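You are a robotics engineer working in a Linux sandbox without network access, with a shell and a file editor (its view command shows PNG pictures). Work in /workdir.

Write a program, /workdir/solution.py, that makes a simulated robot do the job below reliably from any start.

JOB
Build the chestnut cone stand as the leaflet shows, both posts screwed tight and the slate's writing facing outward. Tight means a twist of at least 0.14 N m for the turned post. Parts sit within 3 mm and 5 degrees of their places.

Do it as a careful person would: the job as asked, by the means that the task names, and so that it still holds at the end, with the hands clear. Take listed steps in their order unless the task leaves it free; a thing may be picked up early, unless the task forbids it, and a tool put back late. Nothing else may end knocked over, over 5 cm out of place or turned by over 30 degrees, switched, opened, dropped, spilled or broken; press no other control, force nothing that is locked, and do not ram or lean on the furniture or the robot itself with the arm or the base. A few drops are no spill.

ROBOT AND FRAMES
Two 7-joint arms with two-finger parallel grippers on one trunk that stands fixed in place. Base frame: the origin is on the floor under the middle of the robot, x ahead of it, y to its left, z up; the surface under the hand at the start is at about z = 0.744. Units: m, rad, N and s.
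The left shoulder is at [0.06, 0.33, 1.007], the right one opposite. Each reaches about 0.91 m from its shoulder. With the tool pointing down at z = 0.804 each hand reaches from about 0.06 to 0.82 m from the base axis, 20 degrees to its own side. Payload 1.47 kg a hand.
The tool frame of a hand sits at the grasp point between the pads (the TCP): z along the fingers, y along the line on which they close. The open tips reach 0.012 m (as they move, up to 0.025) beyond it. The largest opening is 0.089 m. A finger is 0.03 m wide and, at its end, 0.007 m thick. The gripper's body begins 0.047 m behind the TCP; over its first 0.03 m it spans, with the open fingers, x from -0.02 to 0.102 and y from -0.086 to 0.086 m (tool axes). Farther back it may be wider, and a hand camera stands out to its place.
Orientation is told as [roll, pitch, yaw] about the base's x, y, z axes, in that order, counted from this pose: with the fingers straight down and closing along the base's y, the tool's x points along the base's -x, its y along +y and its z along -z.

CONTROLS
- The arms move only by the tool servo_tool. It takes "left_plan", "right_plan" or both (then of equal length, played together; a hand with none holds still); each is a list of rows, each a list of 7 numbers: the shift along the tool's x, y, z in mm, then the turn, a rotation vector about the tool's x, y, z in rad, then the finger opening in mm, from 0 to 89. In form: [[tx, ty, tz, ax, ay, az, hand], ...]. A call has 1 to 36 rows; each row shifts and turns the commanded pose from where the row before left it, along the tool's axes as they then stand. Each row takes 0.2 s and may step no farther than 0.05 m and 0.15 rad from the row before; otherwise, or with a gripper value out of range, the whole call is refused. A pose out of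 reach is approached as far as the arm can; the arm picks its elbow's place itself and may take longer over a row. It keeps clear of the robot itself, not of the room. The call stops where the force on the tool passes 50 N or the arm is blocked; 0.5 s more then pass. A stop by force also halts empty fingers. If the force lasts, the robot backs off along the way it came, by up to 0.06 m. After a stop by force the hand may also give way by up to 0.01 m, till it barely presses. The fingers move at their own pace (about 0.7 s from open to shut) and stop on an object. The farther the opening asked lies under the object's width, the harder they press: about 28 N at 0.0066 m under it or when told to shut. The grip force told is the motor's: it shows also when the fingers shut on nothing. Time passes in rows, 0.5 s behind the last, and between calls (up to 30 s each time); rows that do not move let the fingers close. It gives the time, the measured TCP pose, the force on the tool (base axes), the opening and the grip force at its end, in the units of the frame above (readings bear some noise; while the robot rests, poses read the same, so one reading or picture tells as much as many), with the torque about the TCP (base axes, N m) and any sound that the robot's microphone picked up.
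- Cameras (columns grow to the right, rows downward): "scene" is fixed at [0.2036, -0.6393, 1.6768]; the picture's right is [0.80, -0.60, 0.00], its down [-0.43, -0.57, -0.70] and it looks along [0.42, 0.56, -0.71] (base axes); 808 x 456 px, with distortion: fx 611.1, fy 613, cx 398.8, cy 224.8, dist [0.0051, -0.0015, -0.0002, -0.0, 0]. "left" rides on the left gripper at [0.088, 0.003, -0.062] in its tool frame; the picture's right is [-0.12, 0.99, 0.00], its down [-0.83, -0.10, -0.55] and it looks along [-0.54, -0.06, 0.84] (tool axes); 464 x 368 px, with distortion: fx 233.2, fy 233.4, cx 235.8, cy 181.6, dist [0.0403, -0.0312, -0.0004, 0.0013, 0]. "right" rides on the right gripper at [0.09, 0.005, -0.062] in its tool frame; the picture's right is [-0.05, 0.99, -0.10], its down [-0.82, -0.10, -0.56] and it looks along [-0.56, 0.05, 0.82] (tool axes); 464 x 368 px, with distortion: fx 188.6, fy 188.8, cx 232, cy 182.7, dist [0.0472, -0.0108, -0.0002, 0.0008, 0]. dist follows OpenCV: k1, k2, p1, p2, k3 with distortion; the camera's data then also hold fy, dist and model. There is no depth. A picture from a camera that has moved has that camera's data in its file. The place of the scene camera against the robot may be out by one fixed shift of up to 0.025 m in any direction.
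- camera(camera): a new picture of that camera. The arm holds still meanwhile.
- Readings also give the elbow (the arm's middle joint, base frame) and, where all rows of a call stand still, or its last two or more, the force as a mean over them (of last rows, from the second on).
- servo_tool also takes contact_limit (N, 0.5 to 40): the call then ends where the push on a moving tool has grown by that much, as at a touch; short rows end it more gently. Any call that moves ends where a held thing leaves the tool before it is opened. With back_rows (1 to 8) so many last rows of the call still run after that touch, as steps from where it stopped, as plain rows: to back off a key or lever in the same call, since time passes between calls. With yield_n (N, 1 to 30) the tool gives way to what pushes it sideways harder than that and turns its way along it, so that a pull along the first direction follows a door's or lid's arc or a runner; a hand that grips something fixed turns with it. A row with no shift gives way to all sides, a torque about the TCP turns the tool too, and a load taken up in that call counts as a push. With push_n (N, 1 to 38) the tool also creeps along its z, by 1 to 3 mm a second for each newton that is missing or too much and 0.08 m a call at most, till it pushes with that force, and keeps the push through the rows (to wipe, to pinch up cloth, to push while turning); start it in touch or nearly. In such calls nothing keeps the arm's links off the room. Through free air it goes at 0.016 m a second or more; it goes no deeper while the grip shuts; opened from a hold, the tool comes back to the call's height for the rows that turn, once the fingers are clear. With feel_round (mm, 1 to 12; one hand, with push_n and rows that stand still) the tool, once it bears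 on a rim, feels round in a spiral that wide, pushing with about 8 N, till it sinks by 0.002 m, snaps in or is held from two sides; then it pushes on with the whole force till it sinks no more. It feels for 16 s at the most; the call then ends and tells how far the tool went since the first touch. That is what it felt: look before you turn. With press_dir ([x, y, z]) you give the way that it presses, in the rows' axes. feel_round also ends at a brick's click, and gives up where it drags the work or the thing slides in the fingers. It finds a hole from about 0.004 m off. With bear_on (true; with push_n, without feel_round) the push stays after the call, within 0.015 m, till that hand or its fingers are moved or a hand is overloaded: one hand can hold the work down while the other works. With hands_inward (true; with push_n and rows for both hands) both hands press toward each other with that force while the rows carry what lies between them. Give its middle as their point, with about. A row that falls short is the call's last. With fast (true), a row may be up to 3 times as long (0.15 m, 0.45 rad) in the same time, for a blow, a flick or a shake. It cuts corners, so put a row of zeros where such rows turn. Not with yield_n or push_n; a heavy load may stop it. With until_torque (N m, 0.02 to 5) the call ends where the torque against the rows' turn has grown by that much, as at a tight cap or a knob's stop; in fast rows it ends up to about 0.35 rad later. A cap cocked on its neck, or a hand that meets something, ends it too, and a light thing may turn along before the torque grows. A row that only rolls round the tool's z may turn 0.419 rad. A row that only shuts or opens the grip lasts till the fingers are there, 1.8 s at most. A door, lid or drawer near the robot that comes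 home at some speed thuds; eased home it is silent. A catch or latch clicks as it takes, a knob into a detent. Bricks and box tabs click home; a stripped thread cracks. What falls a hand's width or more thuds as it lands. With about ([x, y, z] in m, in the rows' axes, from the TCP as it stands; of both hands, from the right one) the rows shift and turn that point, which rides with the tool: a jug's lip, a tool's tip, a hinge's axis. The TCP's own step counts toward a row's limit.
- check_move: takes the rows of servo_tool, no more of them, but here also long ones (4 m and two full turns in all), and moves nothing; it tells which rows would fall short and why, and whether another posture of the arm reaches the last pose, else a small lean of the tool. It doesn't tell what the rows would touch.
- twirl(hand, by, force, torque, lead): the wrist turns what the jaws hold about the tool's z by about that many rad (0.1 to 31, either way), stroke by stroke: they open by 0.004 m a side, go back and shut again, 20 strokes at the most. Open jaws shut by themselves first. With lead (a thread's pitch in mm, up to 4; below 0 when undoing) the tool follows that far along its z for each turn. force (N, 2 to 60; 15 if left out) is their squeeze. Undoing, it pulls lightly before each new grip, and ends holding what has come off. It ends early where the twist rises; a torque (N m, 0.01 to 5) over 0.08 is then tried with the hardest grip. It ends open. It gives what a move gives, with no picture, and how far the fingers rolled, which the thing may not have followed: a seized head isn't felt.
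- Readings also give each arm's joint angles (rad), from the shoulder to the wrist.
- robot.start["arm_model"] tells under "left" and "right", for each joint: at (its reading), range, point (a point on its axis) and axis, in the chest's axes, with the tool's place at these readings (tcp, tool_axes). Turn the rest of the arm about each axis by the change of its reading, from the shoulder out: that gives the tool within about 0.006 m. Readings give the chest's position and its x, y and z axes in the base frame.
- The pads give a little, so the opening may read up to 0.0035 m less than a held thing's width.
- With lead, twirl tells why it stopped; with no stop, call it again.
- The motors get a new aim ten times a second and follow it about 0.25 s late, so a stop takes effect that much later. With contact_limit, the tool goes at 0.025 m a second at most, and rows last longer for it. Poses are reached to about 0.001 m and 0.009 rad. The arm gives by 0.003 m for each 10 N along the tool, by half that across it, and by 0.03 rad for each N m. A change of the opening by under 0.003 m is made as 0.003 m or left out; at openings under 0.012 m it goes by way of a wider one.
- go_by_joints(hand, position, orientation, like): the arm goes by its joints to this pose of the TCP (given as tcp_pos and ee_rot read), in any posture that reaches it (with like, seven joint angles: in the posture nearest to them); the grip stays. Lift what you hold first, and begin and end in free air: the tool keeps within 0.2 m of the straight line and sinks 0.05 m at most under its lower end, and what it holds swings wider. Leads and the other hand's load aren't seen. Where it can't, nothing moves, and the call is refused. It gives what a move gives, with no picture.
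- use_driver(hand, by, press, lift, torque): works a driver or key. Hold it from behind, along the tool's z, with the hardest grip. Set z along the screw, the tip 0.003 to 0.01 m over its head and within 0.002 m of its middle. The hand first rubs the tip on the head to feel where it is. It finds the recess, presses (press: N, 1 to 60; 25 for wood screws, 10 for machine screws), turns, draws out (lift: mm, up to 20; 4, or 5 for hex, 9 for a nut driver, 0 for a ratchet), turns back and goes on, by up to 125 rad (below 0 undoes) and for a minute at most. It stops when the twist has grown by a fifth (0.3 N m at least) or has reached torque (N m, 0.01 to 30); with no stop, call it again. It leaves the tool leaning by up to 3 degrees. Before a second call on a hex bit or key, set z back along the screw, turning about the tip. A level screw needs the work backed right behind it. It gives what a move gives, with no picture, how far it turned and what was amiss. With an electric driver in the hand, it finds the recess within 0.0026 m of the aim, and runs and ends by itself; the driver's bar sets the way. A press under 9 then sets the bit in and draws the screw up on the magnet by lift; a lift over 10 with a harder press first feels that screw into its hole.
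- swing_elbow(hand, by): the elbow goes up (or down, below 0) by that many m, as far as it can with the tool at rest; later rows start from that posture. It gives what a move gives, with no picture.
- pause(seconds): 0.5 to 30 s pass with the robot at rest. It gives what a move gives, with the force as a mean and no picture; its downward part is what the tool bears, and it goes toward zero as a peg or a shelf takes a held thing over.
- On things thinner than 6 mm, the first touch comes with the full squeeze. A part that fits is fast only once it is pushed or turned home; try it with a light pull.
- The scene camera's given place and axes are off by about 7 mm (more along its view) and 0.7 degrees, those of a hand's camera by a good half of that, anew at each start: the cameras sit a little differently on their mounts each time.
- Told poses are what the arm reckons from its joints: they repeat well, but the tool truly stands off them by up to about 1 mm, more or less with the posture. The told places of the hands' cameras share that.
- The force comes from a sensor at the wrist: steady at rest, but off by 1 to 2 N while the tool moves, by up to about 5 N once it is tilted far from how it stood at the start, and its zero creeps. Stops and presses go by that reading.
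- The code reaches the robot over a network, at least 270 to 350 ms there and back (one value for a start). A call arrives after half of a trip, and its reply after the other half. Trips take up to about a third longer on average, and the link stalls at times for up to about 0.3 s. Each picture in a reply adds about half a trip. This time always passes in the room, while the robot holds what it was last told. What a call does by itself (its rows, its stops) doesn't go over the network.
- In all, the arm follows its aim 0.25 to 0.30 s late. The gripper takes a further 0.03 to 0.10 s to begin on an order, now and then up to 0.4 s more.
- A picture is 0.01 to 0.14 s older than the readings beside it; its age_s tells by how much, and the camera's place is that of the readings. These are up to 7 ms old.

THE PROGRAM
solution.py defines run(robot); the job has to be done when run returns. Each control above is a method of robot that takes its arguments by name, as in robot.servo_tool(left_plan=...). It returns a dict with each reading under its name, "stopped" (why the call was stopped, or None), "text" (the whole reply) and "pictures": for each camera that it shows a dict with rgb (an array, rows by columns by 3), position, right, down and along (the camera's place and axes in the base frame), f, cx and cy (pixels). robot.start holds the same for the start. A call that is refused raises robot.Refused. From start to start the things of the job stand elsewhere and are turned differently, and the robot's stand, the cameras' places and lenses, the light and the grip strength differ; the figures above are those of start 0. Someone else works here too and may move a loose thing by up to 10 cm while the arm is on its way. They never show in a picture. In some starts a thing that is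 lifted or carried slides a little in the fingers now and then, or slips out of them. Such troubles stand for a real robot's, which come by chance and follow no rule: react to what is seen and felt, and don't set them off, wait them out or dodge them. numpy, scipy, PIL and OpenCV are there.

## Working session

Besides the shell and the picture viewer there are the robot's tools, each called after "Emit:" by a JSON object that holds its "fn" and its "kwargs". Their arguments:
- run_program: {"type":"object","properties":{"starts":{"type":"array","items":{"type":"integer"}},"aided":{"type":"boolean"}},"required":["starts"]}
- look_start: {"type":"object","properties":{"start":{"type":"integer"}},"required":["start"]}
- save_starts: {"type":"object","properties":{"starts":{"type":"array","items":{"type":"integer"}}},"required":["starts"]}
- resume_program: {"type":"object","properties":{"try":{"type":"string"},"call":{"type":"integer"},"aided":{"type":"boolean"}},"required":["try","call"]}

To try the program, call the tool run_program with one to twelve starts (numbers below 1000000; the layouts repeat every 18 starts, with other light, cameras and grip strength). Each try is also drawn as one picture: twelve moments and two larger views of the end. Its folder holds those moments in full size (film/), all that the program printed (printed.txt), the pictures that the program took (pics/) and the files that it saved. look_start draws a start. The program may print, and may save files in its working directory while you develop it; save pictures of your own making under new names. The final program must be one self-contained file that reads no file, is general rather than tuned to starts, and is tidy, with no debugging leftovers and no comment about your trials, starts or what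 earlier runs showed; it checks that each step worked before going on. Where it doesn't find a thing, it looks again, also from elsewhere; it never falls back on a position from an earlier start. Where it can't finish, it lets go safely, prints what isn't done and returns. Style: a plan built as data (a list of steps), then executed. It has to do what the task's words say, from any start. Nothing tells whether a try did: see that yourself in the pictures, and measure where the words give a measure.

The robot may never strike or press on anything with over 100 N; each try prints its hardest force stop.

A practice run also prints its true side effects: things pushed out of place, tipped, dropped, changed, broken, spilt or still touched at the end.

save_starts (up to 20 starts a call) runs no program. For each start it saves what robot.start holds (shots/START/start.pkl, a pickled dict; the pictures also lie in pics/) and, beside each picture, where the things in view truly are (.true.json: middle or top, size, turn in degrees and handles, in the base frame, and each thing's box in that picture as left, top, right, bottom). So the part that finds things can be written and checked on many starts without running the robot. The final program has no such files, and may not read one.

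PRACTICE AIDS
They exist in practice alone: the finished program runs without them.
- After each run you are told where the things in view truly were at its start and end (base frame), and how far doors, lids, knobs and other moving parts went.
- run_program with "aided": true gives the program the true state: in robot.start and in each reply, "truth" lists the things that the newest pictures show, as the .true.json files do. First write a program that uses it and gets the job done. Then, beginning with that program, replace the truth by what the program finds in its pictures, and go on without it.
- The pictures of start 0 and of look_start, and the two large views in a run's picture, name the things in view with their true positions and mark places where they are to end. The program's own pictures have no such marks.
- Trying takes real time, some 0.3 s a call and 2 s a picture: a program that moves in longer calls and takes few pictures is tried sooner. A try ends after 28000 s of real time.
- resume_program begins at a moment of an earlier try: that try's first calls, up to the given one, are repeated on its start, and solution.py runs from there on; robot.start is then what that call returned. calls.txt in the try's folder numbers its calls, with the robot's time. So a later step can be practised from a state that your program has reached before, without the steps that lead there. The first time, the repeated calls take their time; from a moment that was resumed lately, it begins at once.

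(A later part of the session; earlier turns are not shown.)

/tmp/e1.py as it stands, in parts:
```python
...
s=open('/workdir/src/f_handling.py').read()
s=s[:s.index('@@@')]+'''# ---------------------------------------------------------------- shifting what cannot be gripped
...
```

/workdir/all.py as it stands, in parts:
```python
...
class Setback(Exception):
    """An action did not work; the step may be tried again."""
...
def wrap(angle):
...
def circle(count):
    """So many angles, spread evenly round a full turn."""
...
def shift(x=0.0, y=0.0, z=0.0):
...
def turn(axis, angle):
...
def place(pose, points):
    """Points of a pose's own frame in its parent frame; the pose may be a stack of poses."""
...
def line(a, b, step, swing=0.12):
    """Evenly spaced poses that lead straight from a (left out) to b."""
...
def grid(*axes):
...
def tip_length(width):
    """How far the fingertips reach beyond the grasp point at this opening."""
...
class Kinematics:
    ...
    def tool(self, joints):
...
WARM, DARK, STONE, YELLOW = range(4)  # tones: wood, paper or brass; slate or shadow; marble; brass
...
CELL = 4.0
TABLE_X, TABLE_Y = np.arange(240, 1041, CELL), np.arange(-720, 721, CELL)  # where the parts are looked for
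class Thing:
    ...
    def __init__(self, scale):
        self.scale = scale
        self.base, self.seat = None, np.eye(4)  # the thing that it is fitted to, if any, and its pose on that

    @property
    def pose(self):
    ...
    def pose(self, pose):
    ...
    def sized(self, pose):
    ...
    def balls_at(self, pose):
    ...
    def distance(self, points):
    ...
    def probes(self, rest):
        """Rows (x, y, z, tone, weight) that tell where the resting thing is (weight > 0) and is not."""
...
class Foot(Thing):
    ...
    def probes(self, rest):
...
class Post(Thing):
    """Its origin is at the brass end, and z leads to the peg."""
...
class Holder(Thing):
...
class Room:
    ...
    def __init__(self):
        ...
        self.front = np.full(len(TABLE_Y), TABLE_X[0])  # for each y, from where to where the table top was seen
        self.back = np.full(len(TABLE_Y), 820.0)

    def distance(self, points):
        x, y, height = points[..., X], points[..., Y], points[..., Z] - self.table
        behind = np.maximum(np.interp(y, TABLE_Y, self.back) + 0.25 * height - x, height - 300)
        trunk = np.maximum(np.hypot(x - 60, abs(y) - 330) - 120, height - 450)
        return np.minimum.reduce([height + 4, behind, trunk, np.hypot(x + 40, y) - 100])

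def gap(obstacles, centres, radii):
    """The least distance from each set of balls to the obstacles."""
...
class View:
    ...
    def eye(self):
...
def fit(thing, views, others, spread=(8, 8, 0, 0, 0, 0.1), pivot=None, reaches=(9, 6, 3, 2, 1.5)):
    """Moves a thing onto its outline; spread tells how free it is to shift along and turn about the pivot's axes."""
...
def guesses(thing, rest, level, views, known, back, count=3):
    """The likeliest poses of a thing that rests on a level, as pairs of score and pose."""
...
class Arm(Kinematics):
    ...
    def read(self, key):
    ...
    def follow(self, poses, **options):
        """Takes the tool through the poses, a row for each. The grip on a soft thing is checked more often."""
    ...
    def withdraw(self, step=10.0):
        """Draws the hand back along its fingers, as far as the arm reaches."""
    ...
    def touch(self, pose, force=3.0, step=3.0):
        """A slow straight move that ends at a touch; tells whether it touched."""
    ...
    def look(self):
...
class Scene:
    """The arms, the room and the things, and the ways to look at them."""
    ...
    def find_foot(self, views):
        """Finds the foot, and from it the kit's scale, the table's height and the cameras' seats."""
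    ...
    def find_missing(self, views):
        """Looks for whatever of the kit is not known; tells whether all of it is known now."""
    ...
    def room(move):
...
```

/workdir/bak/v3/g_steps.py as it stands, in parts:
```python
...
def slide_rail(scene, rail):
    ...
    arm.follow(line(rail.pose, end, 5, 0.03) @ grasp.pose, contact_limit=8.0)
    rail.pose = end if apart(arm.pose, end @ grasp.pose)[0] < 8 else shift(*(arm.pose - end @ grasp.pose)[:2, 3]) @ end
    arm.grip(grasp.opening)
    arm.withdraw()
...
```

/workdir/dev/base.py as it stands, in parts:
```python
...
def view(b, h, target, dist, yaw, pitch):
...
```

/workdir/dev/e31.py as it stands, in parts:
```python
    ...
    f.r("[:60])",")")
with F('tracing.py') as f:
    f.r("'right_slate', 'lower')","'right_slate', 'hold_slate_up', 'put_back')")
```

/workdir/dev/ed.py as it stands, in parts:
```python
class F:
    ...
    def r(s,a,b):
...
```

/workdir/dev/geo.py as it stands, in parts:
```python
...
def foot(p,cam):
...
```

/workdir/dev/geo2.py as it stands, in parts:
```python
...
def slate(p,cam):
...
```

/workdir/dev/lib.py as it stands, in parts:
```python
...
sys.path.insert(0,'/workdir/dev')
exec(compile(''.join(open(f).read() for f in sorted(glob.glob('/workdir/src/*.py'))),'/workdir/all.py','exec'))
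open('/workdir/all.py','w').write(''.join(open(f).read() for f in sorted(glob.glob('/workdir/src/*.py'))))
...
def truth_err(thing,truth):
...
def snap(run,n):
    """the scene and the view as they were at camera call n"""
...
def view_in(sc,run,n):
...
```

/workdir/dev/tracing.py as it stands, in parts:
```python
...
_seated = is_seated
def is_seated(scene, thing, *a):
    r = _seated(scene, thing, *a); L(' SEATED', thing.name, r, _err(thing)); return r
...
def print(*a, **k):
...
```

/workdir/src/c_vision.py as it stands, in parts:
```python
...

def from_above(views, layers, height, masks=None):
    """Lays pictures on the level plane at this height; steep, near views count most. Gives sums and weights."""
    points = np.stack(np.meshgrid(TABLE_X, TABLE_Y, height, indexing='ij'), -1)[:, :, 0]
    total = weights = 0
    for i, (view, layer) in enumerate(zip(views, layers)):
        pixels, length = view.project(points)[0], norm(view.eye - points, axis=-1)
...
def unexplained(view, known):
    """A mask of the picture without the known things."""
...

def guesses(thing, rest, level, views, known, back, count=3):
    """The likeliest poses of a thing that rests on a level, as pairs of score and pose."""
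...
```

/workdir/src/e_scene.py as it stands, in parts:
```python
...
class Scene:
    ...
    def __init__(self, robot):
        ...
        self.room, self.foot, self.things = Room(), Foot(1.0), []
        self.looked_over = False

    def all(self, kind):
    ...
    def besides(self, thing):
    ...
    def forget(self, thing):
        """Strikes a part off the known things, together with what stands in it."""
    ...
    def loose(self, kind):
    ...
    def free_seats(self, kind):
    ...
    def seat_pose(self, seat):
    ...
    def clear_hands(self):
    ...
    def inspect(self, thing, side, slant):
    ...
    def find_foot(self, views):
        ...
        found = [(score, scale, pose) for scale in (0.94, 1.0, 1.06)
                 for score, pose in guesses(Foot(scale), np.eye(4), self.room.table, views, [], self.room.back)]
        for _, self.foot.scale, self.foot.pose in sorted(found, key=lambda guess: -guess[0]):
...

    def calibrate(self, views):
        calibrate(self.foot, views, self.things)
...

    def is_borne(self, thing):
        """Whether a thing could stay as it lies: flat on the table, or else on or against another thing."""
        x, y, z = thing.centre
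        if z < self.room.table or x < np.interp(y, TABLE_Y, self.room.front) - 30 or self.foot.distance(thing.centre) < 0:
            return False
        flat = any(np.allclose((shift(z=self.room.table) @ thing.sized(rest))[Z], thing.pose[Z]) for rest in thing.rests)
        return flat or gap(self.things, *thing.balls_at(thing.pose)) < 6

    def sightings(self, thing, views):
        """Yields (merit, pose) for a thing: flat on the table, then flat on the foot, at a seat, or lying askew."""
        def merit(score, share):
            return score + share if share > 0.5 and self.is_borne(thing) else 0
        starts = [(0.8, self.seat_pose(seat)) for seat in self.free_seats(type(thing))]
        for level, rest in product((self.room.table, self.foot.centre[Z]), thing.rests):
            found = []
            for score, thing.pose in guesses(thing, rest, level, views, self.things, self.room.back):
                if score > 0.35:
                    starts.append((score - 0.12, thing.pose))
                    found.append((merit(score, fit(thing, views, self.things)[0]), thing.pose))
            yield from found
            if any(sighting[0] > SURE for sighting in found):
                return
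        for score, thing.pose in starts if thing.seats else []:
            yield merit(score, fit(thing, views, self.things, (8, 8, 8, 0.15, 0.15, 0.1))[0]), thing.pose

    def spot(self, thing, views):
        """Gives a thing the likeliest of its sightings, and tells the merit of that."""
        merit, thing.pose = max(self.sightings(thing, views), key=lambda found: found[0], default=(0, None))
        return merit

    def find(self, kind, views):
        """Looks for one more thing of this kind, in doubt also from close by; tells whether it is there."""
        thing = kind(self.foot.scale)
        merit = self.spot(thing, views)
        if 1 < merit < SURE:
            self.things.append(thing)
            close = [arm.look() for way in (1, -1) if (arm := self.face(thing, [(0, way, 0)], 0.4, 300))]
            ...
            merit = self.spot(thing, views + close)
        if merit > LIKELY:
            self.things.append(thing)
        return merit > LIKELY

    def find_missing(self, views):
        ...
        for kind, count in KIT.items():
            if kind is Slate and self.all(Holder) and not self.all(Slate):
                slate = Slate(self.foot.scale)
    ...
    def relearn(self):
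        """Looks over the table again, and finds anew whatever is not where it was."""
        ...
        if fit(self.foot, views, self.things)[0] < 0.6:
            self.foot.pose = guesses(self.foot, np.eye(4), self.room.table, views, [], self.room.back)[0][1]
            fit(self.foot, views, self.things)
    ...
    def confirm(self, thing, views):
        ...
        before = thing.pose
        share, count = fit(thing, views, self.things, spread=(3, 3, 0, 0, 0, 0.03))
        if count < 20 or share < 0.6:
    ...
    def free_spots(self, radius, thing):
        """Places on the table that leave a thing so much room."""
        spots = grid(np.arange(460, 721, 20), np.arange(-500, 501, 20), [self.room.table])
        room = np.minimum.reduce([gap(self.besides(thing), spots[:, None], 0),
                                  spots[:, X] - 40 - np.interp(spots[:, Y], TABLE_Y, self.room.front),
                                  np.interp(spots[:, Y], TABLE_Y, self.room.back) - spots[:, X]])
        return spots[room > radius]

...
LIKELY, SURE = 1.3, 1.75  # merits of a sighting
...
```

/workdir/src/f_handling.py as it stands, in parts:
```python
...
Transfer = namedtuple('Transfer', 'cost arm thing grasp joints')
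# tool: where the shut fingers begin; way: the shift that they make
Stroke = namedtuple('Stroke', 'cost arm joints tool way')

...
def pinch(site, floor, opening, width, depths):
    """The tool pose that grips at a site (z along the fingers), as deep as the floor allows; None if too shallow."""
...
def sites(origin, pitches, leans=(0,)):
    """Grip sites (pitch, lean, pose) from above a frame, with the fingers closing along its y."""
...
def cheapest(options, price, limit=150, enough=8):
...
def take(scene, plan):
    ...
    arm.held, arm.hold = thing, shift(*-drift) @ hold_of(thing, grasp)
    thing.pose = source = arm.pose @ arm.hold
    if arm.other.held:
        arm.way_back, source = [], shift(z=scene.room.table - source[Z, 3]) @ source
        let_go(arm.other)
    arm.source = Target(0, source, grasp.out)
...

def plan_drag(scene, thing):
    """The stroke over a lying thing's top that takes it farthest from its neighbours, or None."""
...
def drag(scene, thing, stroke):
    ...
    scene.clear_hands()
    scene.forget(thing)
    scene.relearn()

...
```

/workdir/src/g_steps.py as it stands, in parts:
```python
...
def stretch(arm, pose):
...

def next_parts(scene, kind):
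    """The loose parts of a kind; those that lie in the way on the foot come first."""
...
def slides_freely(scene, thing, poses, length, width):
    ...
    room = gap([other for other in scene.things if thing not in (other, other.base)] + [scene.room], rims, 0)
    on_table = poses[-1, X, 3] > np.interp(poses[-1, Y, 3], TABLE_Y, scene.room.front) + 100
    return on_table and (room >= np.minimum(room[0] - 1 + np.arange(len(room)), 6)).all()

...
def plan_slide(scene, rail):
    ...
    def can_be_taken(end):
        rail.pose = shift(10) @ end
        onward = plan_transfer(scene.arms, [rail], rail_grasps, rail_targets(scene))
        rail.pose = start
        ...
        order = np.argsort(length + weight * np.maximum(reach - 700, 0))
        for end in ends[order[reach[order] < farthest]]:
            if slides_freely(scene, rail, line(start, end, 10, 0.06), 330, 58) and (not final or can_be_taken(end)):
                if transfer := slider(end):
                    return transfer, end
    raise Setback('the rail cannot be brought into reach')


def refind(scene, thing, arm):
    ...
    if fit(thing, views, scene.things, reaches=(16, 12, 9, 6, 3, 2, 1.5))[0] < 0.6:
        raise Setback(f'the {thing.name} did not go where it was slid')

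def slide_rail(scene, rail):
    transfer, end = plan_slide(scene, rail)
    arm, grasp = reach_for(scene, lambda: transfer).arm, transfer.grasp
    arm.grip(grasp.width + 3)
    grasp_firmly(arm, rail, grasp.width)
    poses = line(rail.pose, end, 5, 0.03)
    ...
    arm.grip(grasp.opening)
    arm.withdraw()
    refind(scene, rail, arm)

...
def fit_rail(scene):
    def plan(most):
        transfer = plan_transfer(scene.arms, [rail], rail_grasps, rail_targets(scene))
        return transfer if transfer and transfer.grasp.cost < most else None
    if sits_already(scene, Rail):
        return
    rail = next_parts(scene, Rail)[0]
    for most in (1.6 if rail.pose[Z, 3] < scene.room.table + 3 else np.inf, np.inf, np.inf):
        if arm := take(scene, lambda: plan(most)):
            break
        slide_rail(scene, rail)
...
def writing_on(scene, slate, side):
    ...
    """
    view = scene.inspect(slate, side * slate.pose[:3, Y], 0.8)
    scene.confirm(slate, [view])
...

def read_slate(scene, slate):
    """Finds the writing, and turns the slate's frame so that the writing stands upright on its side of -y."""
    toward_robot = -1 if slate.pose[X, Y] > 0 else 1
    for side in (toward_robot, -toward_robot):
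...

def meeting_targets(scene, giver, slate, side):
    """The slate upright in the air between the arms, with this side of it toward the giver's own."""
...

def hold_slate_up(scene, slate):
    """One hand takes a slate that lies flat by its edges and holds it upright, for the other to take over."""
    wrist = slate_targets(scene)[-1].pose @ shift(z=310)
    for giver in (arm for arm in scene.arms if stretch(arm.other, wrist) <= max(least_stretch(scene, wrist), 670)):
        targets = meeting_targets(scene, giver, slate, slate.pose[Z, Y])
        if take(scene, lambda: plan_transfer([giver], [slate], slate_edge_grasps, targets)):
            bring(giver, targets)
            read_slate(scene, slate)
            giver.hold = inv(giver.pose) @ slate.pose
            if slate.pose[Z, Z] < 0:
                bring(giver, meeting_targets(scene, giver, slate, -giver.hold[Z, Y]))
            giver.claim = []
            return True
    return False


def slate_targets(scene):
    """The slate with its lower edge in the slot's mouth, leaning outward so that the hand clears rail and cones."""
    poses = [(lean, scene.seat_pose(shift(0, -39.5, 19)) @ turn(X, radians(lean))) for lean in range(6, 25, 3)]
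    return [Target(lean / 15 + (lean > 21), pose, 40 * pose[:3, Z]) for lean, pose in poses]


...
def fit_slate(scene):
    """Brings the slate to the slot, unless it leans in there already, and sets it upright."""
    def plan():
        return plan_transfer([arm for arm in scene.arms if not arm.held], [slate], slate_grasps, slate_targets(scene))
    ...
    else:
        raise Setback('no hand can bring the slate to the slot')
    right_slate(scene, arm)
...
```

```bash
cd /workdir; n=$(grep "INJECT rail" runs/031_start36/log.txt | awk '{print $1}'); bash dev/lg.sh 031_start36 $n 999 all | grep "^ rail@\|TOUCH\|SETBACK\|slide_rail\|STEP\|c15\|fit rail.*\[[0-9]*\(, [0-9]*\)\?\] share" | head -48; cd dev; export OMP_NUM_THREADS=1; cat > t33.py <<'E'
from lib import *
run='031_start43'; ns=sorted(int(f.split('/')[-1][1:-4]) for f in glob.glob(f'/workdir/runs/{run}/s[0-9]*.pkz')); sc,v=snap(run,ns[-1]); views=[view_in(sc,run,n) for n in ns[-8:]]
p=Post(sc.foot.scale)
for vs in (views[:4],views):
  for rest in p.rests:
    for score,p.pose in guesses(p,rest,sc.room.table,vs,sc.things,sc.room.back): print(round(float(score),2),p.centre,fit(p,vs,sc.things))
print(p.probes(np.eye(4))[-10:])
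E
python3 t33.py
```

```text
 216 ! SETBACK in bring the rail slipped out of the fingers
 216 STEP 4 lay the rail on the posts
 rail@[668.8 -33.1 762.3] rpy[-25.9 -0.2 -133. ] err [-0.22 -0.14 -0.74]
 235 > slide_rail
 238 fit rail@[666.1 -32.4 762.3] rpy[-25.9 -0.2 -132.6] [238] share 0.75/103 moved [-2.6 0.7 0. ] 0.4° err [-2.86 0.6 -0.74]
 243 r 6c15.0 -> [631. -94.5 782.1] w49.6 g27.4 F[0.8 -0.1 -1. ] 
 249 fit rail@[651.2 -60. 762.3] rpy[-25.9 -0.2 -133.4] [246, 249] share 0.20/175 moved [-2.6 -1.8 0. ] 0.5° err [-2.79 -1.99 11.26]
 249 ! SETBACK in slide_rail the rail did not go where it was slid
 249 STEP 4 lay the rail on the posts
 rail@[651.2 -60. 762.3] rpy[-25.9 -0.2 -133.4] err [-2.79 -1.99 11.26]
 263 > slide_rail
 266 fit rail@[654.2 -58.6 762.3] rpy[-25.9 -0.2 -133.3] [266] share 0.13/104 moved [3. 1.4 0. ] 0.1° err [0.22 -0.58 11.26]
 266 ! SETBACK in slide_rail the rail is not where it was
 266 STEP 4 lay the rail on the posts
 rail@[652.8 -57.9 751.4] rpy[0. 0. 46.8] err [-1.24 0.08 0.39]
 281 > slide_rail
 284 fit rail@[653.2 -57.9 751.4] rpy[0. 0. 46.8] [284] share 0.72/99 moved [0.4 -0. 0. ] 0.0° err [-0.82 0.07 0.39]
 289 r 3c15.0 -> [640. -89.4 772.5] w49.3 g27.9 F[0.4 -0.2 -0.6] 
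 295 fit rail@[667.5 -57.3 751.4] rpy[0. 0. 46.7] [292, 295] share 0.85/179 moved [-0.2 0.6 0. ] 0.1° err [0.54 0.71 0.39]
 295 < slide_rail 
 295 > slide_rail
 298 fit rail@[666.5 -57.6 751.4] rpy[0. 0. 46.7] [298] share 0.90/102 moved [-1. -0.3 0. ] 0.0° err [-0.48 0.41 0.39]
 303 r 1c15.0 -> [637.5 -87.8 773.3] w49.3 g27.8 F[0.1 0.1 -1.7] 
 309 fit rail@[667.5 -57.3 751.4] rpy[0. 0. 46.6] [306, 309] share 0.90/180 moved [0. -0.1 0. ] 0.0° err [-0.46 0.65 0.39]
 309 < slide_rail 
 309 > slide_rail
 312 fit rail@[666.8 -57.6 751.4] rpy[0. 0. 46.7] [312] share 0.91/102 moved [-0.7 -0.3 0. ] 0.0° err [-1.15 0.38 0.39]
 317 r 1c15.0 -> [637.4 -87.6 772.7] w49.3 g26.4 F[0. -0.5 -1. ] 
 323 fit rail@[667.9 -56.9 751.4] rpy[0. 0. 46.5] [320, 323] share 0.86/181 moved [0.4 0.4 0. ] 0.1° err [-0.08 1.06 0.39]
 323 < slide_rail 
 323 STEP 4 lay the rail on the posts
 rail@[667.9 -56.9 751.4] rpy[0. 0. 46.5] err [-0.08 1.06 0.39]
 337 > slide_rail
 340 fit rail@[667.7 -57.5 751.4] rpy[0. 0. 46.5] [340] share 0.90/99 moved [-0.2 -0.5 0. ] 0.0° err [-0.31 0.53 0.39]
 345 r 1c15.0 -> [639.6 -88.5 772.7] w49.3 g26.6 F[0.4 -0.2 -1.2] 
 351 fit rail@[667.7 -56.3 751.4] rpy[0. 0. 46.7] [348, 351] share 0.84/181 moved [-0.2 0.6 0. ] 0.2° err [-0.26 0.67 0.39]
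 351 < slide_rail 
 351 > slide_rail
 354 fit rail@[667. -56.2 751.4] rpy[0. 0. 46.7] [354] share 0.88/103 moved [-0.8 0.1 0. ] 0.0° err [-1.01 0.8 0.39]
 359 r 1c15.0 -> [638.5 -86.6 772.8] w49.3 g28.0 F[0. -0.2 -1.9] 
 365 fit rail@[668. -56.2 751.4] rpy[0. 0. 46.7] [362, 365] share 0.90/180 moved [0.3 0.2 0. ] 0.1° err [0.05 0.84 0.39]
 365 < slide_rail 
 365 > slide_rail
 368 fit rail@[667.5 -56.1 751.4] rpy[0. 0. 46.7] [368] share 0.85/103 moved [-0.6 0. 0. ] 0.1° err [-0.51 0.86 0.39]
 373 r 1c15.0 -> [638. -86.8 772.7] w49.3 g27.6 F[0.2 0.3 -1.8] 
 379 fit rail@[668. -56.4 751.4] rpy[0. 0. 46.6] [376, 379] share 0.90/179 moved [-0. -0.2 0. ] 0.1° err [0.03 0.64 0.39]
 379 < slide_rail 
 379 STEP 4 lay the rail on the posts
0.76 [ 412.   -660.    757.25] (np.float64(0.30597014925373134), 132)
0.7 [ 412.   -692.    757.25] (np.float64(0.358695652173913), 90)
0.67 [ 400.   -672.    757.25] (np.float64(0.21929824561403508), 112)
0.81 [700.     4.   794.81] (np.float64(0.32142857142857145), 82)
0.8 [700.     4.   794.81] (np.float64(0.30952380952380953), 82)
0.79 [700.     4.   794.81] (np.float64(0.3333333333333333), 82)
0.7 [ 416.   -712.    757.25] (np.float64(0.08695652173913043), 159)
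0.67 [ 404.   -684.    757.25] (np.float64(0.09815950920245399), 161)
0.64 [ 428.   -704.    757.25] (np.float64(0.16666666666666666), 148)
0.73 [700.     0.   794.81] (np.float64(0.216), 123)
0.72 [700.     0.   794.81] (np.float64(0.216), 123)
0.71 [700.     0.   794.81] (np.float64(0.30952380952380953), 124)
[[20.    0.   50.    0.   -0.02]
 [20.    4.   50.    0.   -0.02]
 [ 0.   -4.   47.5   3.    0.15]
 [ 0.   -4.   47.5   3.    0.15]
 [ 0.   -4.   47.5   3.   -0.15]
 [ 0.   -4.   47.5   3.   -0.15]
 [ 0.    4.   47.5   3.    0.15]
 [ 0.    4.   47.5   3.    0.15]
 [ 0.    4.   47.5   3.   -0.15]
 [ 0.    4.   47.5   3.   -0.15]]
```

```bash
cd /workdir/dev; cat ed.py | head -20; cat > /tmp/e4.py <<'E'
from ed import F
def cut(path,a,b,new):
    s=open(path).read(); i=s.index(a); j=s.index(b,i) if b else len(s); open(path,'w').write(s[:i]+new+s[j:])
C,E_,FH,G=['/workdir/src/'+n for n in ('c_vision.py','e_scene.py','f_handling.py','g_steps.py')]
cut(C,'def guesses(','def calibrate(','''def guesses(thing, rest, level, views, known, room, count=4):
    """Yields the likeliest poses of a thing that rests on a level, as pairs of score and pose."""
    probes, pad = thing.probes(rest), 60
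    masks, maps = [unexplained(view, known) for view in views], {}
    for height in set(probes[:, Z]):
        total, weights = from_above(views, [view.tones for view in views], level + height * thing.scale, masks)
        tones = (total + 0.3 * 0.002) / (weights + 0.002)
        maps[height] = [np.pad(tones[..., tone], pad) for tone in (WARM, DARK, STONE, YELLOW)]
    spots, yaws = table_points(level + 12), circle(90 if np.ptp(probes[:, X]) > 60 else 1)
    taken = (room.inside(spots, overhang=30) < 0) | (gap(known, spots[:, :, None], 0) < -8)
    scores, (rows, columns) = np.repeat(-np.float32(taken)[None], len(yaws), 0), taken.shape
    for yaw, score in zip(yaws, scores):
        cells = np.round(place(turn(Z, yaw), probes[:, :3] * thing.scale) / CELL).astype(int) + pad
        for (i, j, _), (_, _, height, tone, weight) in zip(cells, probes.tolist()):
            score += weight * maps[height][int(tone)][i:i + rows, j:j + columns]
    for _ in range(count):
        k, i, j = np.unravel_index(scores.argmax(), scores.shape)
        yield scores[k, i, j], shift(TABLE_X[i], TABLE_Y[j], level) @ turn(Z, yaws[k]) @ thing.sized(rest)
        scores[np.hypot(wrap(yaws - yaws[k])[:, None, None] / 0.8, norm(spots - spots[i, j], axis=-1) / 80) < 1] = -1


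''')
with F('c') as f:
    f.r('''def from_above(''','''def table_points(height):
    return np.stack(np.meshgrid(TABLE_X, TABLE_Y, height, indexing='ij'), -1)[:, :, 0]


def from_above(''')
    f.r("    points = np.stack(np.meshgrid(TABLE_X, TABLE_Y, height, indexing='ij'), -1)[:, :, 0]\n    total = weights = 0\n","    points, total, weights = table_points(height), 0, 0\n")
with F('b') as f:
    f.r('''        self.back = np.full(len(TABLE_Y), 820.0)
''','''        self.back = np.full(len(TABLE_Y), 820.0)

    def inside(self, points, overhang=0):
        """How far points are from the front and the back of the table top that was seen."""
        x, y = points[..., X], points[..., Y]
        return np.minimum(x + overhang - np.interp(y, TABLE_Y, self.front), np.interp(y, TABLE_Y, self.back) - x)
''')
    f.r('''  # the thing that it is fitted to, if any, and its pose on that
''','''  # the thing that it is fitted to, if any, and its pose on that
        self.askew = False  # whether it was found leaning on something
''')
cut(E_,'    def is_borne(','    def find(self','''    def is_borne(self, thing):
        """Whether a thing could stay as it lies: flat on the table, or else on or against another thing."""
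        centre = thing.centre
        if centre[Z] < self.room.table or self.room.inside(centre) < -30 or self.foot.distance(centre) < 0:
            return False
        flat = any(np.allclose((shift(z=self.room.table) @ thing.sized(rest))[Z], thing.pose[Z]) for rest in thing.rests)
        return flat or gap(self.things, *thing.balls_at(thing.pose)) < 6

    def sightings(self, thing, views):
        """Yields (merit, pose, askew) for a thing: flat on the table or the foot, then at a seat or leaning."""
        def merit(score, share):
            return score + share if share > 0.5 and self.is_borne(thing) else 0
        starts = [(0.8, self.seat_pose(seat)) for seat in self.free_seats(type(thing))]
        for holder, aside in product(self.all(Holder) * isinstance(thing, Slate), (0, -12, 12)):
            starts.append((0.8, holder.pose @ Holder.groove @ shift(0, aside, abs(aside))))
        for level, rest in product((self.room.table, self.foot.centre[Z]), thing.rests):
            found = []
            for score, thing.pose in guesses(thing, rest, level, views, self.things, self.room):
                if score > 0.35:
                    starts.append((score - 0.12, thing.pose))
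                    worth = merit(score, fit(thing, views, self.things)[0])
                    overlaps = gap(self.things, thing.balls_at(shift(z=6) @ thing.pose)[0], 0) < 1
                    found.append((min(worth, LIKELY) if overlaps else worth, thing.pose, False))
            yield from found
            if any(sighting[0] > SURE for sighting in found):
                return
        for score, thing.pose in starts if thing.seats else []:
            yield merit(score, fit(thing, views, self.things, (8, 8, 8, 0.15, 0.15, 0.1))[0]), thing.pose, True

    def spot(self, thing, views):
        """Gives a thing the likeliest of its sightings, and tells the merit of that."""
        sightings = self.sightings(thing, views)
        merit, thing.pose, thing.askew = max(sightings, key=lambda sighting: sighting[0], default=(0, None, False))
        return merit

''')
with F('e') as f:
    f.r("views, [], self.room.back)]","views, [], self.room)]")
    f.r("self.foot.pose = guesses(self.foot, np.eye(4), self.room.table, views, [], self.room.back)[0][1]","self.foot.pose = next(guesses(self.foot, np.eye(4), self.room.table, views, [], self.room))[1]")
    f.r("        if merit > LIKELY:\n            self.things.append(thing)\n        return merit > LIKELY","        if merit >= LIKELY:\n            self.things.append(thing)\n        return merit >= LIKELY")
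    f.r("if kind is Slate and self.all(Holder) and not self.all(Slate):","if kind is Slate and self.all(Holder) and not self.all(Slate) and Slate not in self.handled:")
    f.r("        self.looked_over = False\n","""        self.handled = set()  # the kinds of things that have been taken up
        self.shoves = []  # from where and which way things have been shoved
        self.looked_over = False
""")
    f.r("share, count = fit(thing, views, self.things, spread=(3, 3, 0, 0, 0, 0.03))","share, count = fit(thing, views, self.things, (3, 3, 3, 0.05, 0.05, 0.03) if thing.askew else (3, 3, 0, 0, 0, 0.03))")
cut(E_,'        room = np.minimum.reduce([gap(self.besides','        return spots[room','''        room = np.minimum(gap(self.besides(thing), spots[:, None], 0), self.room.inside(spots, overhang=-40))
''')
cut(FH,'def plan_drag(',None,'''def shoving_places(thing, heading):
    """Yields where fingertips can move a thing along the heading's y, behind it or on it, and how hard they press."""
    for aside in (0, -40, 40):
        section = grid([aside], range(-180, 181), np.arange(-5, 50, 0.5))
        _, along, height = section[thing.distance(place(heading, section)) <= 0].T
        if len(along):
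            yield heading @ shift(aside, along.min() - 16, height[along < along.min() + 15].max() - 5), 0.0
            top = height[abs(along) < 2].max(initial=-99)
            if height[along < 0].max(initial=0) < top + 5:  # the fingertips would slide down a slope
                yield heading @ shift(aside, -9, top + 4) @ turn(Z, pi / 2), 5.0


def plan_shove(scene, thing):
    """The stroke that takes a thing farthest from its neighbours and has not been tried in vain, or None."""
    def room(move):
        centres = thing.balls_at(shift(*move) @ thing.pose)[0]
        return np.minimum(scene.room.inside(centres) + 20, gap(scene.besides(thing), centres[:, None], 0))

    def price(cost, heading, move):
        for start, press in shoving_places(thing, heading):
            tilts = sorted(sites(start, (0, -12, 12, -24, 24), range(-30, 31, 10)), key=lambda site: np.hypot(*site[:2]))
            tools = [pinch(site, start[Z, 3], 0, 0, (-30, 30)) for *_, site in tilts]
            if stroke := plan_stroke(scene, thing, tools, shift(*move), cost):
                return stroke._replace(press=press)
        return None
    options = []
    for heading in shift(*thing.centre) @ turn(Z, circle(16)):
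        move = 45 * heading[:3, Y]
        tried = sum(norm(origin - thing.centre) < 15 and norm(old - move) < 25 for origin, old in scene.shoves)
        if min(room(share * move).min() for share in (0.3, 0.6, 1)) > min(room(0 * move).min() - 1, 30):
            options.append((20 * tried + move[X] / 15 - np.sqrt(50 * np.maximum(room(move), 0)).mean(), heading, move))
    return cheapest(options, price)


def shove(scene, things):
    """Moves one of these things clear of its neighbours with the fingertips, and looks where it has got to."""
    strokes = ((thing, plan_shove(scene, thing)) for thing in things if not thing.base)
    thing, stroke = next((pair for pair in strokes if pair[1]), (things[0], None))
    if not stroke:
        raise Setback(f'no {thing.name} can be gripped')
    arm = stroke.arm
    scene.shoves.append((thing.centre, stroke.way[:3, 3]))
    begin_stroke(scene, thing, stroke, play=25)
    if stroke.press:
        poses = np.concatenate([[arm.aim] * 5, line(arm.aim, stroke.way @ arm.aim, 1.5)])
        arm.follow(poses, push_n=stroke.press, press_dir=(-arm.aim[Z, :3]).tolist())
    else:
        arm.touch(stroke.way @ arm.aim, force=8)
    arm.aim = arm.pose
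    arm.withdraw()
    scene.clear_hands()
    scene.forget(thing)
    scene.relearn()


def make_handy(scene, kind, grasps_of):
    """Moves a part that cannot be brought to its place in one go to where it can be gripped better."""
    things = sorted(next_parts(scene, kind), key=lambda thing: -thing.centre[X])
    for thing in things:
        targets = table_targets(thing, kind.rests[0], scene.free_spots(110, thing), (540, 0))
        if arm := take(scene, lambda: plan_transfer(scene.arms, [thing], grasps_of, targets)):
            return put_down(scene, arm, targets)
    return shove(scene, things)


def next_parts(scene, kind):
    """The loose parts of a kind; those that lie in the way on the foot come first."""
    if not scene.loose(kind):
        raise Setback(f'no {kind.name} was found')
    return [thing for thing in scene.loose(kind) if scene.foot.distance(thing.centre) < 25] or scene.loose(kind)
''')
cut(G,'def next_parts(','def is_seated(','')
with F('f') as f:
    f.r("""# tool: where the shut fingers begin; way: the shift that they make
Stroke = namedtuple('Stroke', 'cost arm joints tool way')""","""# tool: where the shut fingers begin; way: the shift that they make; press: how hard they bear down meanwhile (N)
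Stroke = namedtuple('Stroke', 'cost arm joints tool way press', defaults=[0.0])""")
    f.r("    thing.pose = source = arm.pose @ arm.hold\n","    thing.pose = source = arm.pose @ arm.hold\n    thing.askew = False\n    scene.handled.add(type(thing))\n")
with F('g') as f:
    f.r("        rail.pose = shift(10) @ end\n","        rail.pose = end\n")
    f.r("        for end in ends[order[reach[order] < farthest]]:\n            if slides_freely(scene, rail, line(start, end, 10, 0.06), 330, 58) and (not final or can_be_taken(end)):\n                if transfer := slider(end):\n",
        "        for end in ends[order[(reach < farthest)[order] & (length > 20)[order]]]:\n            if slides_freely(scene, rail, line(start, end, 10, 0.06), 330, 58):\n                if all(can_be_taken(shift(miss) @ end) for miss in (10, -4) * final) and (transfer := slider(end)):\n")
    f.r("    raise Setback('the rail cannot be brought into reach')\n","    return None, None\n")
    f.r("        raise Setback(f'the {thing.name} did not go where it was slid')","        scene.forget(thing)\n        raise Setback(f'the {thing.name} did not go where it was slid')")
    f.r("    transfer, end = plan_slide(scene, rail)\n","    transfer, end = plan_slide(scene, rail)\n    if not transfer:\n        return shove(scene, [rail])\n")
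    f.r("    arm.withdraw()\n    refind(scene, rail, arm)","    arm.withdraw()\n    return refind(scene, rail, arm)")
    f.r("""    rail = next_parts(scene, Rail)[0]
    for most in (1.6 if rail.pose[Z, 3] < scene.room.table + 3 else np.inf, np.inf, np.inf):
        if arm := take(scene, lambda: plan(most)):
""","""    for attempt in range(3):
        rail = next_parts(scene, Rail)[0]
        choosy = attempt == 0 and rail.pose[Z, 3] < scene.room.table + 3
        if arm := take(scene, plan):
""")
    f.r("    def plan(most):","    def plan():")
    f.r("return transfer if transfer and transfer.grasp.cost < most else None","return None if transfer and choosy and transfer.grasp.cost >= 1.6 else transfer")
    f.r("on_table = poses[-1, X, 3] > np.interp(poses[-1, Y, 3], TABLE_Y, scene.room.front) + 100\n    return on_table and","on_table = scene.room.inside(poses[-1, :3, 3], overhang=-100) > 0\n    return on_table and")
cut(G,'def read_slate(','def meeting_targets(','''def read_slate(scene, slate, side):
    """Looks at a face of the slate, and tells whether that shows where the writing is.

    If so, the slate's frame is turned so that the writing stands upright on its side of -y.
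    """
    top = writing_on(scene, slate, side)
    in_holder = slate.pose[Z, Z] > 0.9 and gap(scene.all(Holder), slate.pose[None, :3, 3], 0) < 6
    if top == 0 and in_holder:
        side, top = -side, 1
    if top:
        over = shift(z=60 * slate.scale) @ turn(Y, pi) if top < 0 else np.eye(4)
        slate.seat = slate.seat @ turn(Z, pi * (side > 0)) @ over
    return bool(top)


''')
cut(G,'def hold_slate_up(','def slate_targets(','''def hold_slate_up(scene, slate):
    """One hand takes a slate that lies flat by its edges and holds it upright, for the other to take over."""
    wrist = slate_targets(scene)[-1].pose @ shift(z=310)
    known = read_slate(scene, slate, np.sign(slate.pose[Z, Y]))
    upper = np.sign(slate.pose[Z, Y])
    for giver in (arm for arm in scene.arms if stretch(arm.other, wrist) <= max(least_stretch(scene, wrist), 670)):
        targets = meeting_targets(scene, giver, slate, upper)
        if take(scene, lambda: plan_transfer([giver], [slate], slate_edge_grasps, targets)):
            bring(giver, targets)
            check_hold(scene, giver, [giver.look()])
            if not (known or read_slate(scene, slate, -upper) or read_slate(scene, slate, upper)):
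                raise Setback('the writing on the slate could not be seen')
            giver.hold = inv(giver.pose) @ slate.pose
            if slate.pose[Z, Z] < 0.95:
                bring(giver, meeting_targets(scene, giver, slate, -np.sign(giver.hold[Z, Y])))
            giver.claim = []
            return True
    return False


''')
with F('g') as f:
    f.r("""        read_slate(scene, slate)
    elif not hold_slate_up(scene, slate):
""","""        near = -1 if slate.pose[X, Y] > 0 else 1
        if not (read_slate(scene, slate, near) or read_slate(scene, slate, -near)):
            raise Setback('the writing on the slate could not be seen')
    elif not hold_slate_up(scene, slate):
""")
    f.r("view = scene.inspect(slate, side * slate.pose[:3, Y], 0.8)","view = scene.inspect(slate, side * slate.pose[:3, Y], 0.8 * norm(slate.pose[:2, Y]))")
    f.r("        raise Setback('no hand can bring the slate to the slot')","        return shove(scene, [slate])")
s=open('tracing.py').read().replace("'drag'","'shove'"); open('tracing.py','w').write(s)
E
PYTHONPATH=. python3 /tmp/e4.py; grep -ln "guesses(" *.py; cat > t34.py <<'E'
"""re-find a kind from the last views of runs: t34.py Kind:run[:n] ..."""
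from lib import *
for arg in sys.argv[1:]:
    K,run,*n=arg.split(':'); K=globals()[K]
    L=[l for l in open(f'/workdir/runs/{run}/log.txt') if 'fit foot' in l and re.search(r'\[\d+, \d+, \d+, \d+\] share',l) and (not n or int(l.split()[0])<=int(n[0]))]
    ns=eval(re.search(r'\] (\[[0-9, ]+\]) share',L[-1]).group(1)); sc,v=snap(run,ns[-1]); views=[view_in(sc,run,n) for n in ns]
    tr=[x for v in views for x in v.truth or []]
    for t in sc.loose(K): sc.forget(t)
    t=K(sc.foot.scale); t0=time.time(); m=sc.spot(t,views); print(arg,'%.2f'%m,t.askew,'%.1fs'%(time.time()-t0),m and (truth_err(t,tr),t.pose[2,:3]))
    if m:
        sc.things.append(t); t0=time.time(); st=plan_shove(sc,t)
        print('     %.1fs'%(time.time()-t0),st and (st.arm.name,st.press,round(float(st.cost),1),st.way[:2,3],'z',st.tool[:3,2],'tips',place(st.tool,[[0,0,tip_length(0)]])[0]-t.centre))
E
export OMP_NUM_THREADS=1; python3 t34.py Slate:031_start36 Slate:031_start37 Slate:031_start41 Slate:031_start46 Slate:031_start48 Post:031_start43 Rail:031_start44 Rail:031_start36:240 Slate:030_start17 Slate:022_start4 Slate:022_start14 Slate:022_start17 Slate:022_start11
```

```text
class F:
    def __init__(s,n):
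        import glob; s.p=glob.glob(f'/workdir/src/{n}_*.py')[0] if len(n)==1 else n; s.t=open(s.p).read()
    def __enter__(s): return s
    def __exit__(s,e,*a):
        if not e: open(s.p,'w').write(s.t)
    def r(s,a,b):
        assert s.t.count(a)==1,(s.p,s.t.count(a),a); s.t=s.t.replace(a,b)
    def between(s,a,b,new):
        i=s.t.index(a); j=s.t.index(b,i+1) if b else len(s.t); s.t=s.t[:i]+new+s.t[j:]
e30.py
e31.py
t21.py
t22.py
t33.py
v3.py
Slate:031_start36 1.60 True 4.8s (array([ 0.33,  0.05, -3.52, -0.3 ]), array([-0.02,  0.95,  0.3 ]))
     0.2s ('right', 0.0, -59.5, array([-45.,   0.]), 'z', array([ 0.31,  0.41, -0.86]), 'tips', array([ 42.29, -43.53,  15.94]))
Slate:031_start37 1.34 False 4.0s (array([ 2.97,  4.91, -8.09,  2.19]), array([0., 0., 1.]))
     0.1s ('left', 0.0, -138.1, array([ 0., 45.]), 'z', array([ 0.,  0., -1.]), 'tips', array([  0. , -19. ,  22.5]))
Slate:031_start41 1.73 True 4.1s (array([ 0.93,  0.04,  1.65, -0.11]), array([-0., -0.,  1.]))
     0.0s ('left', 0.0, -47.8, array([ -0., -45.]), 'z', array([ 0.,  0., -1.]), 'tips', array([ 0. , 19. , 23.5]))
Slate:031_start46 1.94 False 0.9s (array([0.95, 0.25, 1.09, 0.4 ]), array([0., 1., 0.]))
     0.1s ('right', 0.0, -88.9, array([-45.,   0.]), 'z', array([ 0.,  0., -1.]), 'tips', array([48. ,  0. , -1.5]))
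Slate:031_start48 1.74 True 6.6s (array([ 0.3 , -0.36,  0.38, -1.03]), array([ 0.02, -0.18,  0.98]))
     0.1s ('right', 0.0, -43.8, array([-41.57, -17.22]), 'z', array([ 0.,  0., -1.]), 'tips', array([18.48,  7.65, 26.  ]))
Post:031_start43 1.61 False 3.6s (array([ -0.04,   0.77,   0.3 , -52.  ]), array([0., 0., 1.]))
     0.1s ('right', 0.0, -94.3, array([-45.,   0.]), 'z', array([ 0.,  0., -1.]), 'tips', array([28. ,  0. , 44.5]))
Rail:031_start44 1.65 True 3.3s (array([-0.53, -0.7 , -1.05,  0.29]), array([-0. ,  0.6,  0.8]))
     0.0s ('right', 0.0, -57.4, array([45., -0.]), 'z', array([ 0.,  0., -1.]), 'tips', array([-42. ,   0. ,  16.5]))
Rail:031_start36:240 1.53 True 4.3s (array([-0.09, -0.07, -0.97,  0.08]), array([-0.  ,  0.44,  0.9 ]))
     0.1s ('left', 0.0, -58.9, array([ 31.82, -31.82]), 'z', array([ 0.,  0., -1.]), 'tips', array([-32.53,  32.53,  13.5 ]))
Slate:030_start17 1.53 True 4.8s (array([-0.97, -0.45, -0.72,  0.26]), array([-0.  ,  0.87,  0.5 ]))
     0.3s ('left', 0.0, -58.1, array([-41.57,  17.22]), 'z', array([ 0.13, -0.5 , -0.86]), 'tips', array([ 38.57, -12.16,  19.44]))
Slate:022_start4 1.61 True 5.5s (array([ 0.7 , -0.14, -1.56, -0.05]), array([0.  , 0.93, 0.36]))
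     0.2s ('left', 5.0, -53.7, array([-31.82,  31.82]), 'z', array([ 0.,  0., -1.]), 'tips', array([ 6.36, -6.36,  7.5 ]))
Slate:022_start14 1.82 True 5.4s (array([-0.07, -1.02, -0.65,  0.32]), array([0.01, 0.96, 0.28]))
     0.0s ('right', 0.0, -63.3, array([-41.57, -17.22]), 'z', array([ 0.,  0., -1.]), 'tips', array([47.12, 19.52,  7.5 ]))
Slate:022_start17 1.66 False 5.4s (array([-0.19, -0.34, -0.07,  0.06]), array([0., 1., 0.]))
     0.4s ('left', 5.0, -40.1, array([-31.82,  31.82]), 'z', array([ 0.29, -0.29, -0.91]), 'tips', array([ 4.44, -4.44, 13.1 ]))
Slate:022_start11 1.65 False 5.4s (array([ 0.36,  0.42,  0.74, -0.6 ]), array([0., 1., 0.]))
     0.2s ('left', 5.0, -67.0, array([-45.,   0.]), 'z', array([ 0.,  0., -1.]), 'tips', array([ 9. , -0. ,  7.5]))
```

```bash
cd /workdir/dev; export OMP_NUM_THREADS=1; sed -i 's/height\[along < along.min() + 15\].max() - 5), 0.0/height[along < along.min() + 15].max() - 4), 0.0/' ../src/f_handling.py; n=$(grep "INJECT slate" ../runs/031_start37/log.txt | awk '{print $1}'); python3 t34.py Slate:031_start37:$((n+22)); cat > t35.py <<'E'
from lib import *
Scene.face=lambda *a,**k: print('(close)',end=' ')
for f in sorted(glob.glob('/workdir/runs/0[23][012]_start*/log.txt'))[int(sys.argv[1])::2]:
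    run=f.split('/')[-2]; L=open(f).read().split('\n'); n1=int([l for l in L if 'STEP' in l][1].split()[0])
    ns=sorted(int(f.split('/')[-1][1:-4]) for f in glob.glob(f'/workdir/runs/{run}/s[0-9]*.pkz'))
    if ns[0]>30: continue
    sc,v=snap(run,ns[0]); views=[view_in(sc,run,n) for n in ns[:4]]; ok=sc.find_foot(views)
    sc,v=snap(run,[n for n in ns if n>n1][0]); views=[view_in(sc,run,n) for n in ns[:4]]; old=sc.things; sc.things=[sc.foot]
    r=sc.find_missing(views); print(run,ok,r,max(min(norm(t.centre-o.centre) for o in old if type(o) is type(t)) for t in sc.things).round(1),[t.name for t in sc.things if t.askew],flush=True)
E
python3 t35.py 0 > /tmp/o0 & python3 t35.py 1 > /tmp/o1; wait; cat /tmp/o0 /tmp/o1 | paste - - 
```

```text
Slate:031_start37:404 1.63 True 4.2s (array([-3.19, -2.33, -0.06,  1.54]), array([ 0.04, -0.07,  1.  ]))
     0.1s ('left', 0.0, -41.7, array([ -0., -45.]), 'z', array([ 0.,  0., -1.]), 'tips', array([ 0. , 21. , 23.5]))
020_start0 True True 0.0 []	020_start10 True True 0.7 []
020_start12 True True 0.1 []	020_start3 True True 0.0 []
020_start6 True True 0.0 []	020_start8 True True 0.0 []
022_start14 True True 0.0 []	(close) (close) 022_start16 True True 0.2 []
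022_start2 True True 0.0 []	022_start9 True True 0.0 []
031_start36 True True 0.0 []	031_start39 True True 0.0 []
031_start42 True True 0.0 []	031_start44 True True 0.0 []
031_start48 True True 0.0 []	020_start1 True True 0.0 []
020_start11 True True 0.1 []	020_start13 True True 0.0 []
(close) (close) 020_start5 True True 0.0 []	(close) (close) 020_start7 True True 0.0 []
020_start9 True True 0.0 []	022_start11 True True 0.0 []
022_start15 True True 0.0 []	022_start17 True True 0.0 []
(close) (close) 022_start4 True True 0.2 []	(close) (close) 031_start37 True True 0.2 []
(close) (close) 031_start41 True True 1.1 []	031_start43 True True 0.0 []
031_start46 True True 0.0 []	031_start49 True True 0.0 []
```

```bash
cd /workdir; python3 dev/build.py dev extra=dev/x3.py; python3 -m pyflakes all.py 2>/dev/null | head
```

```text
2407 lines
```

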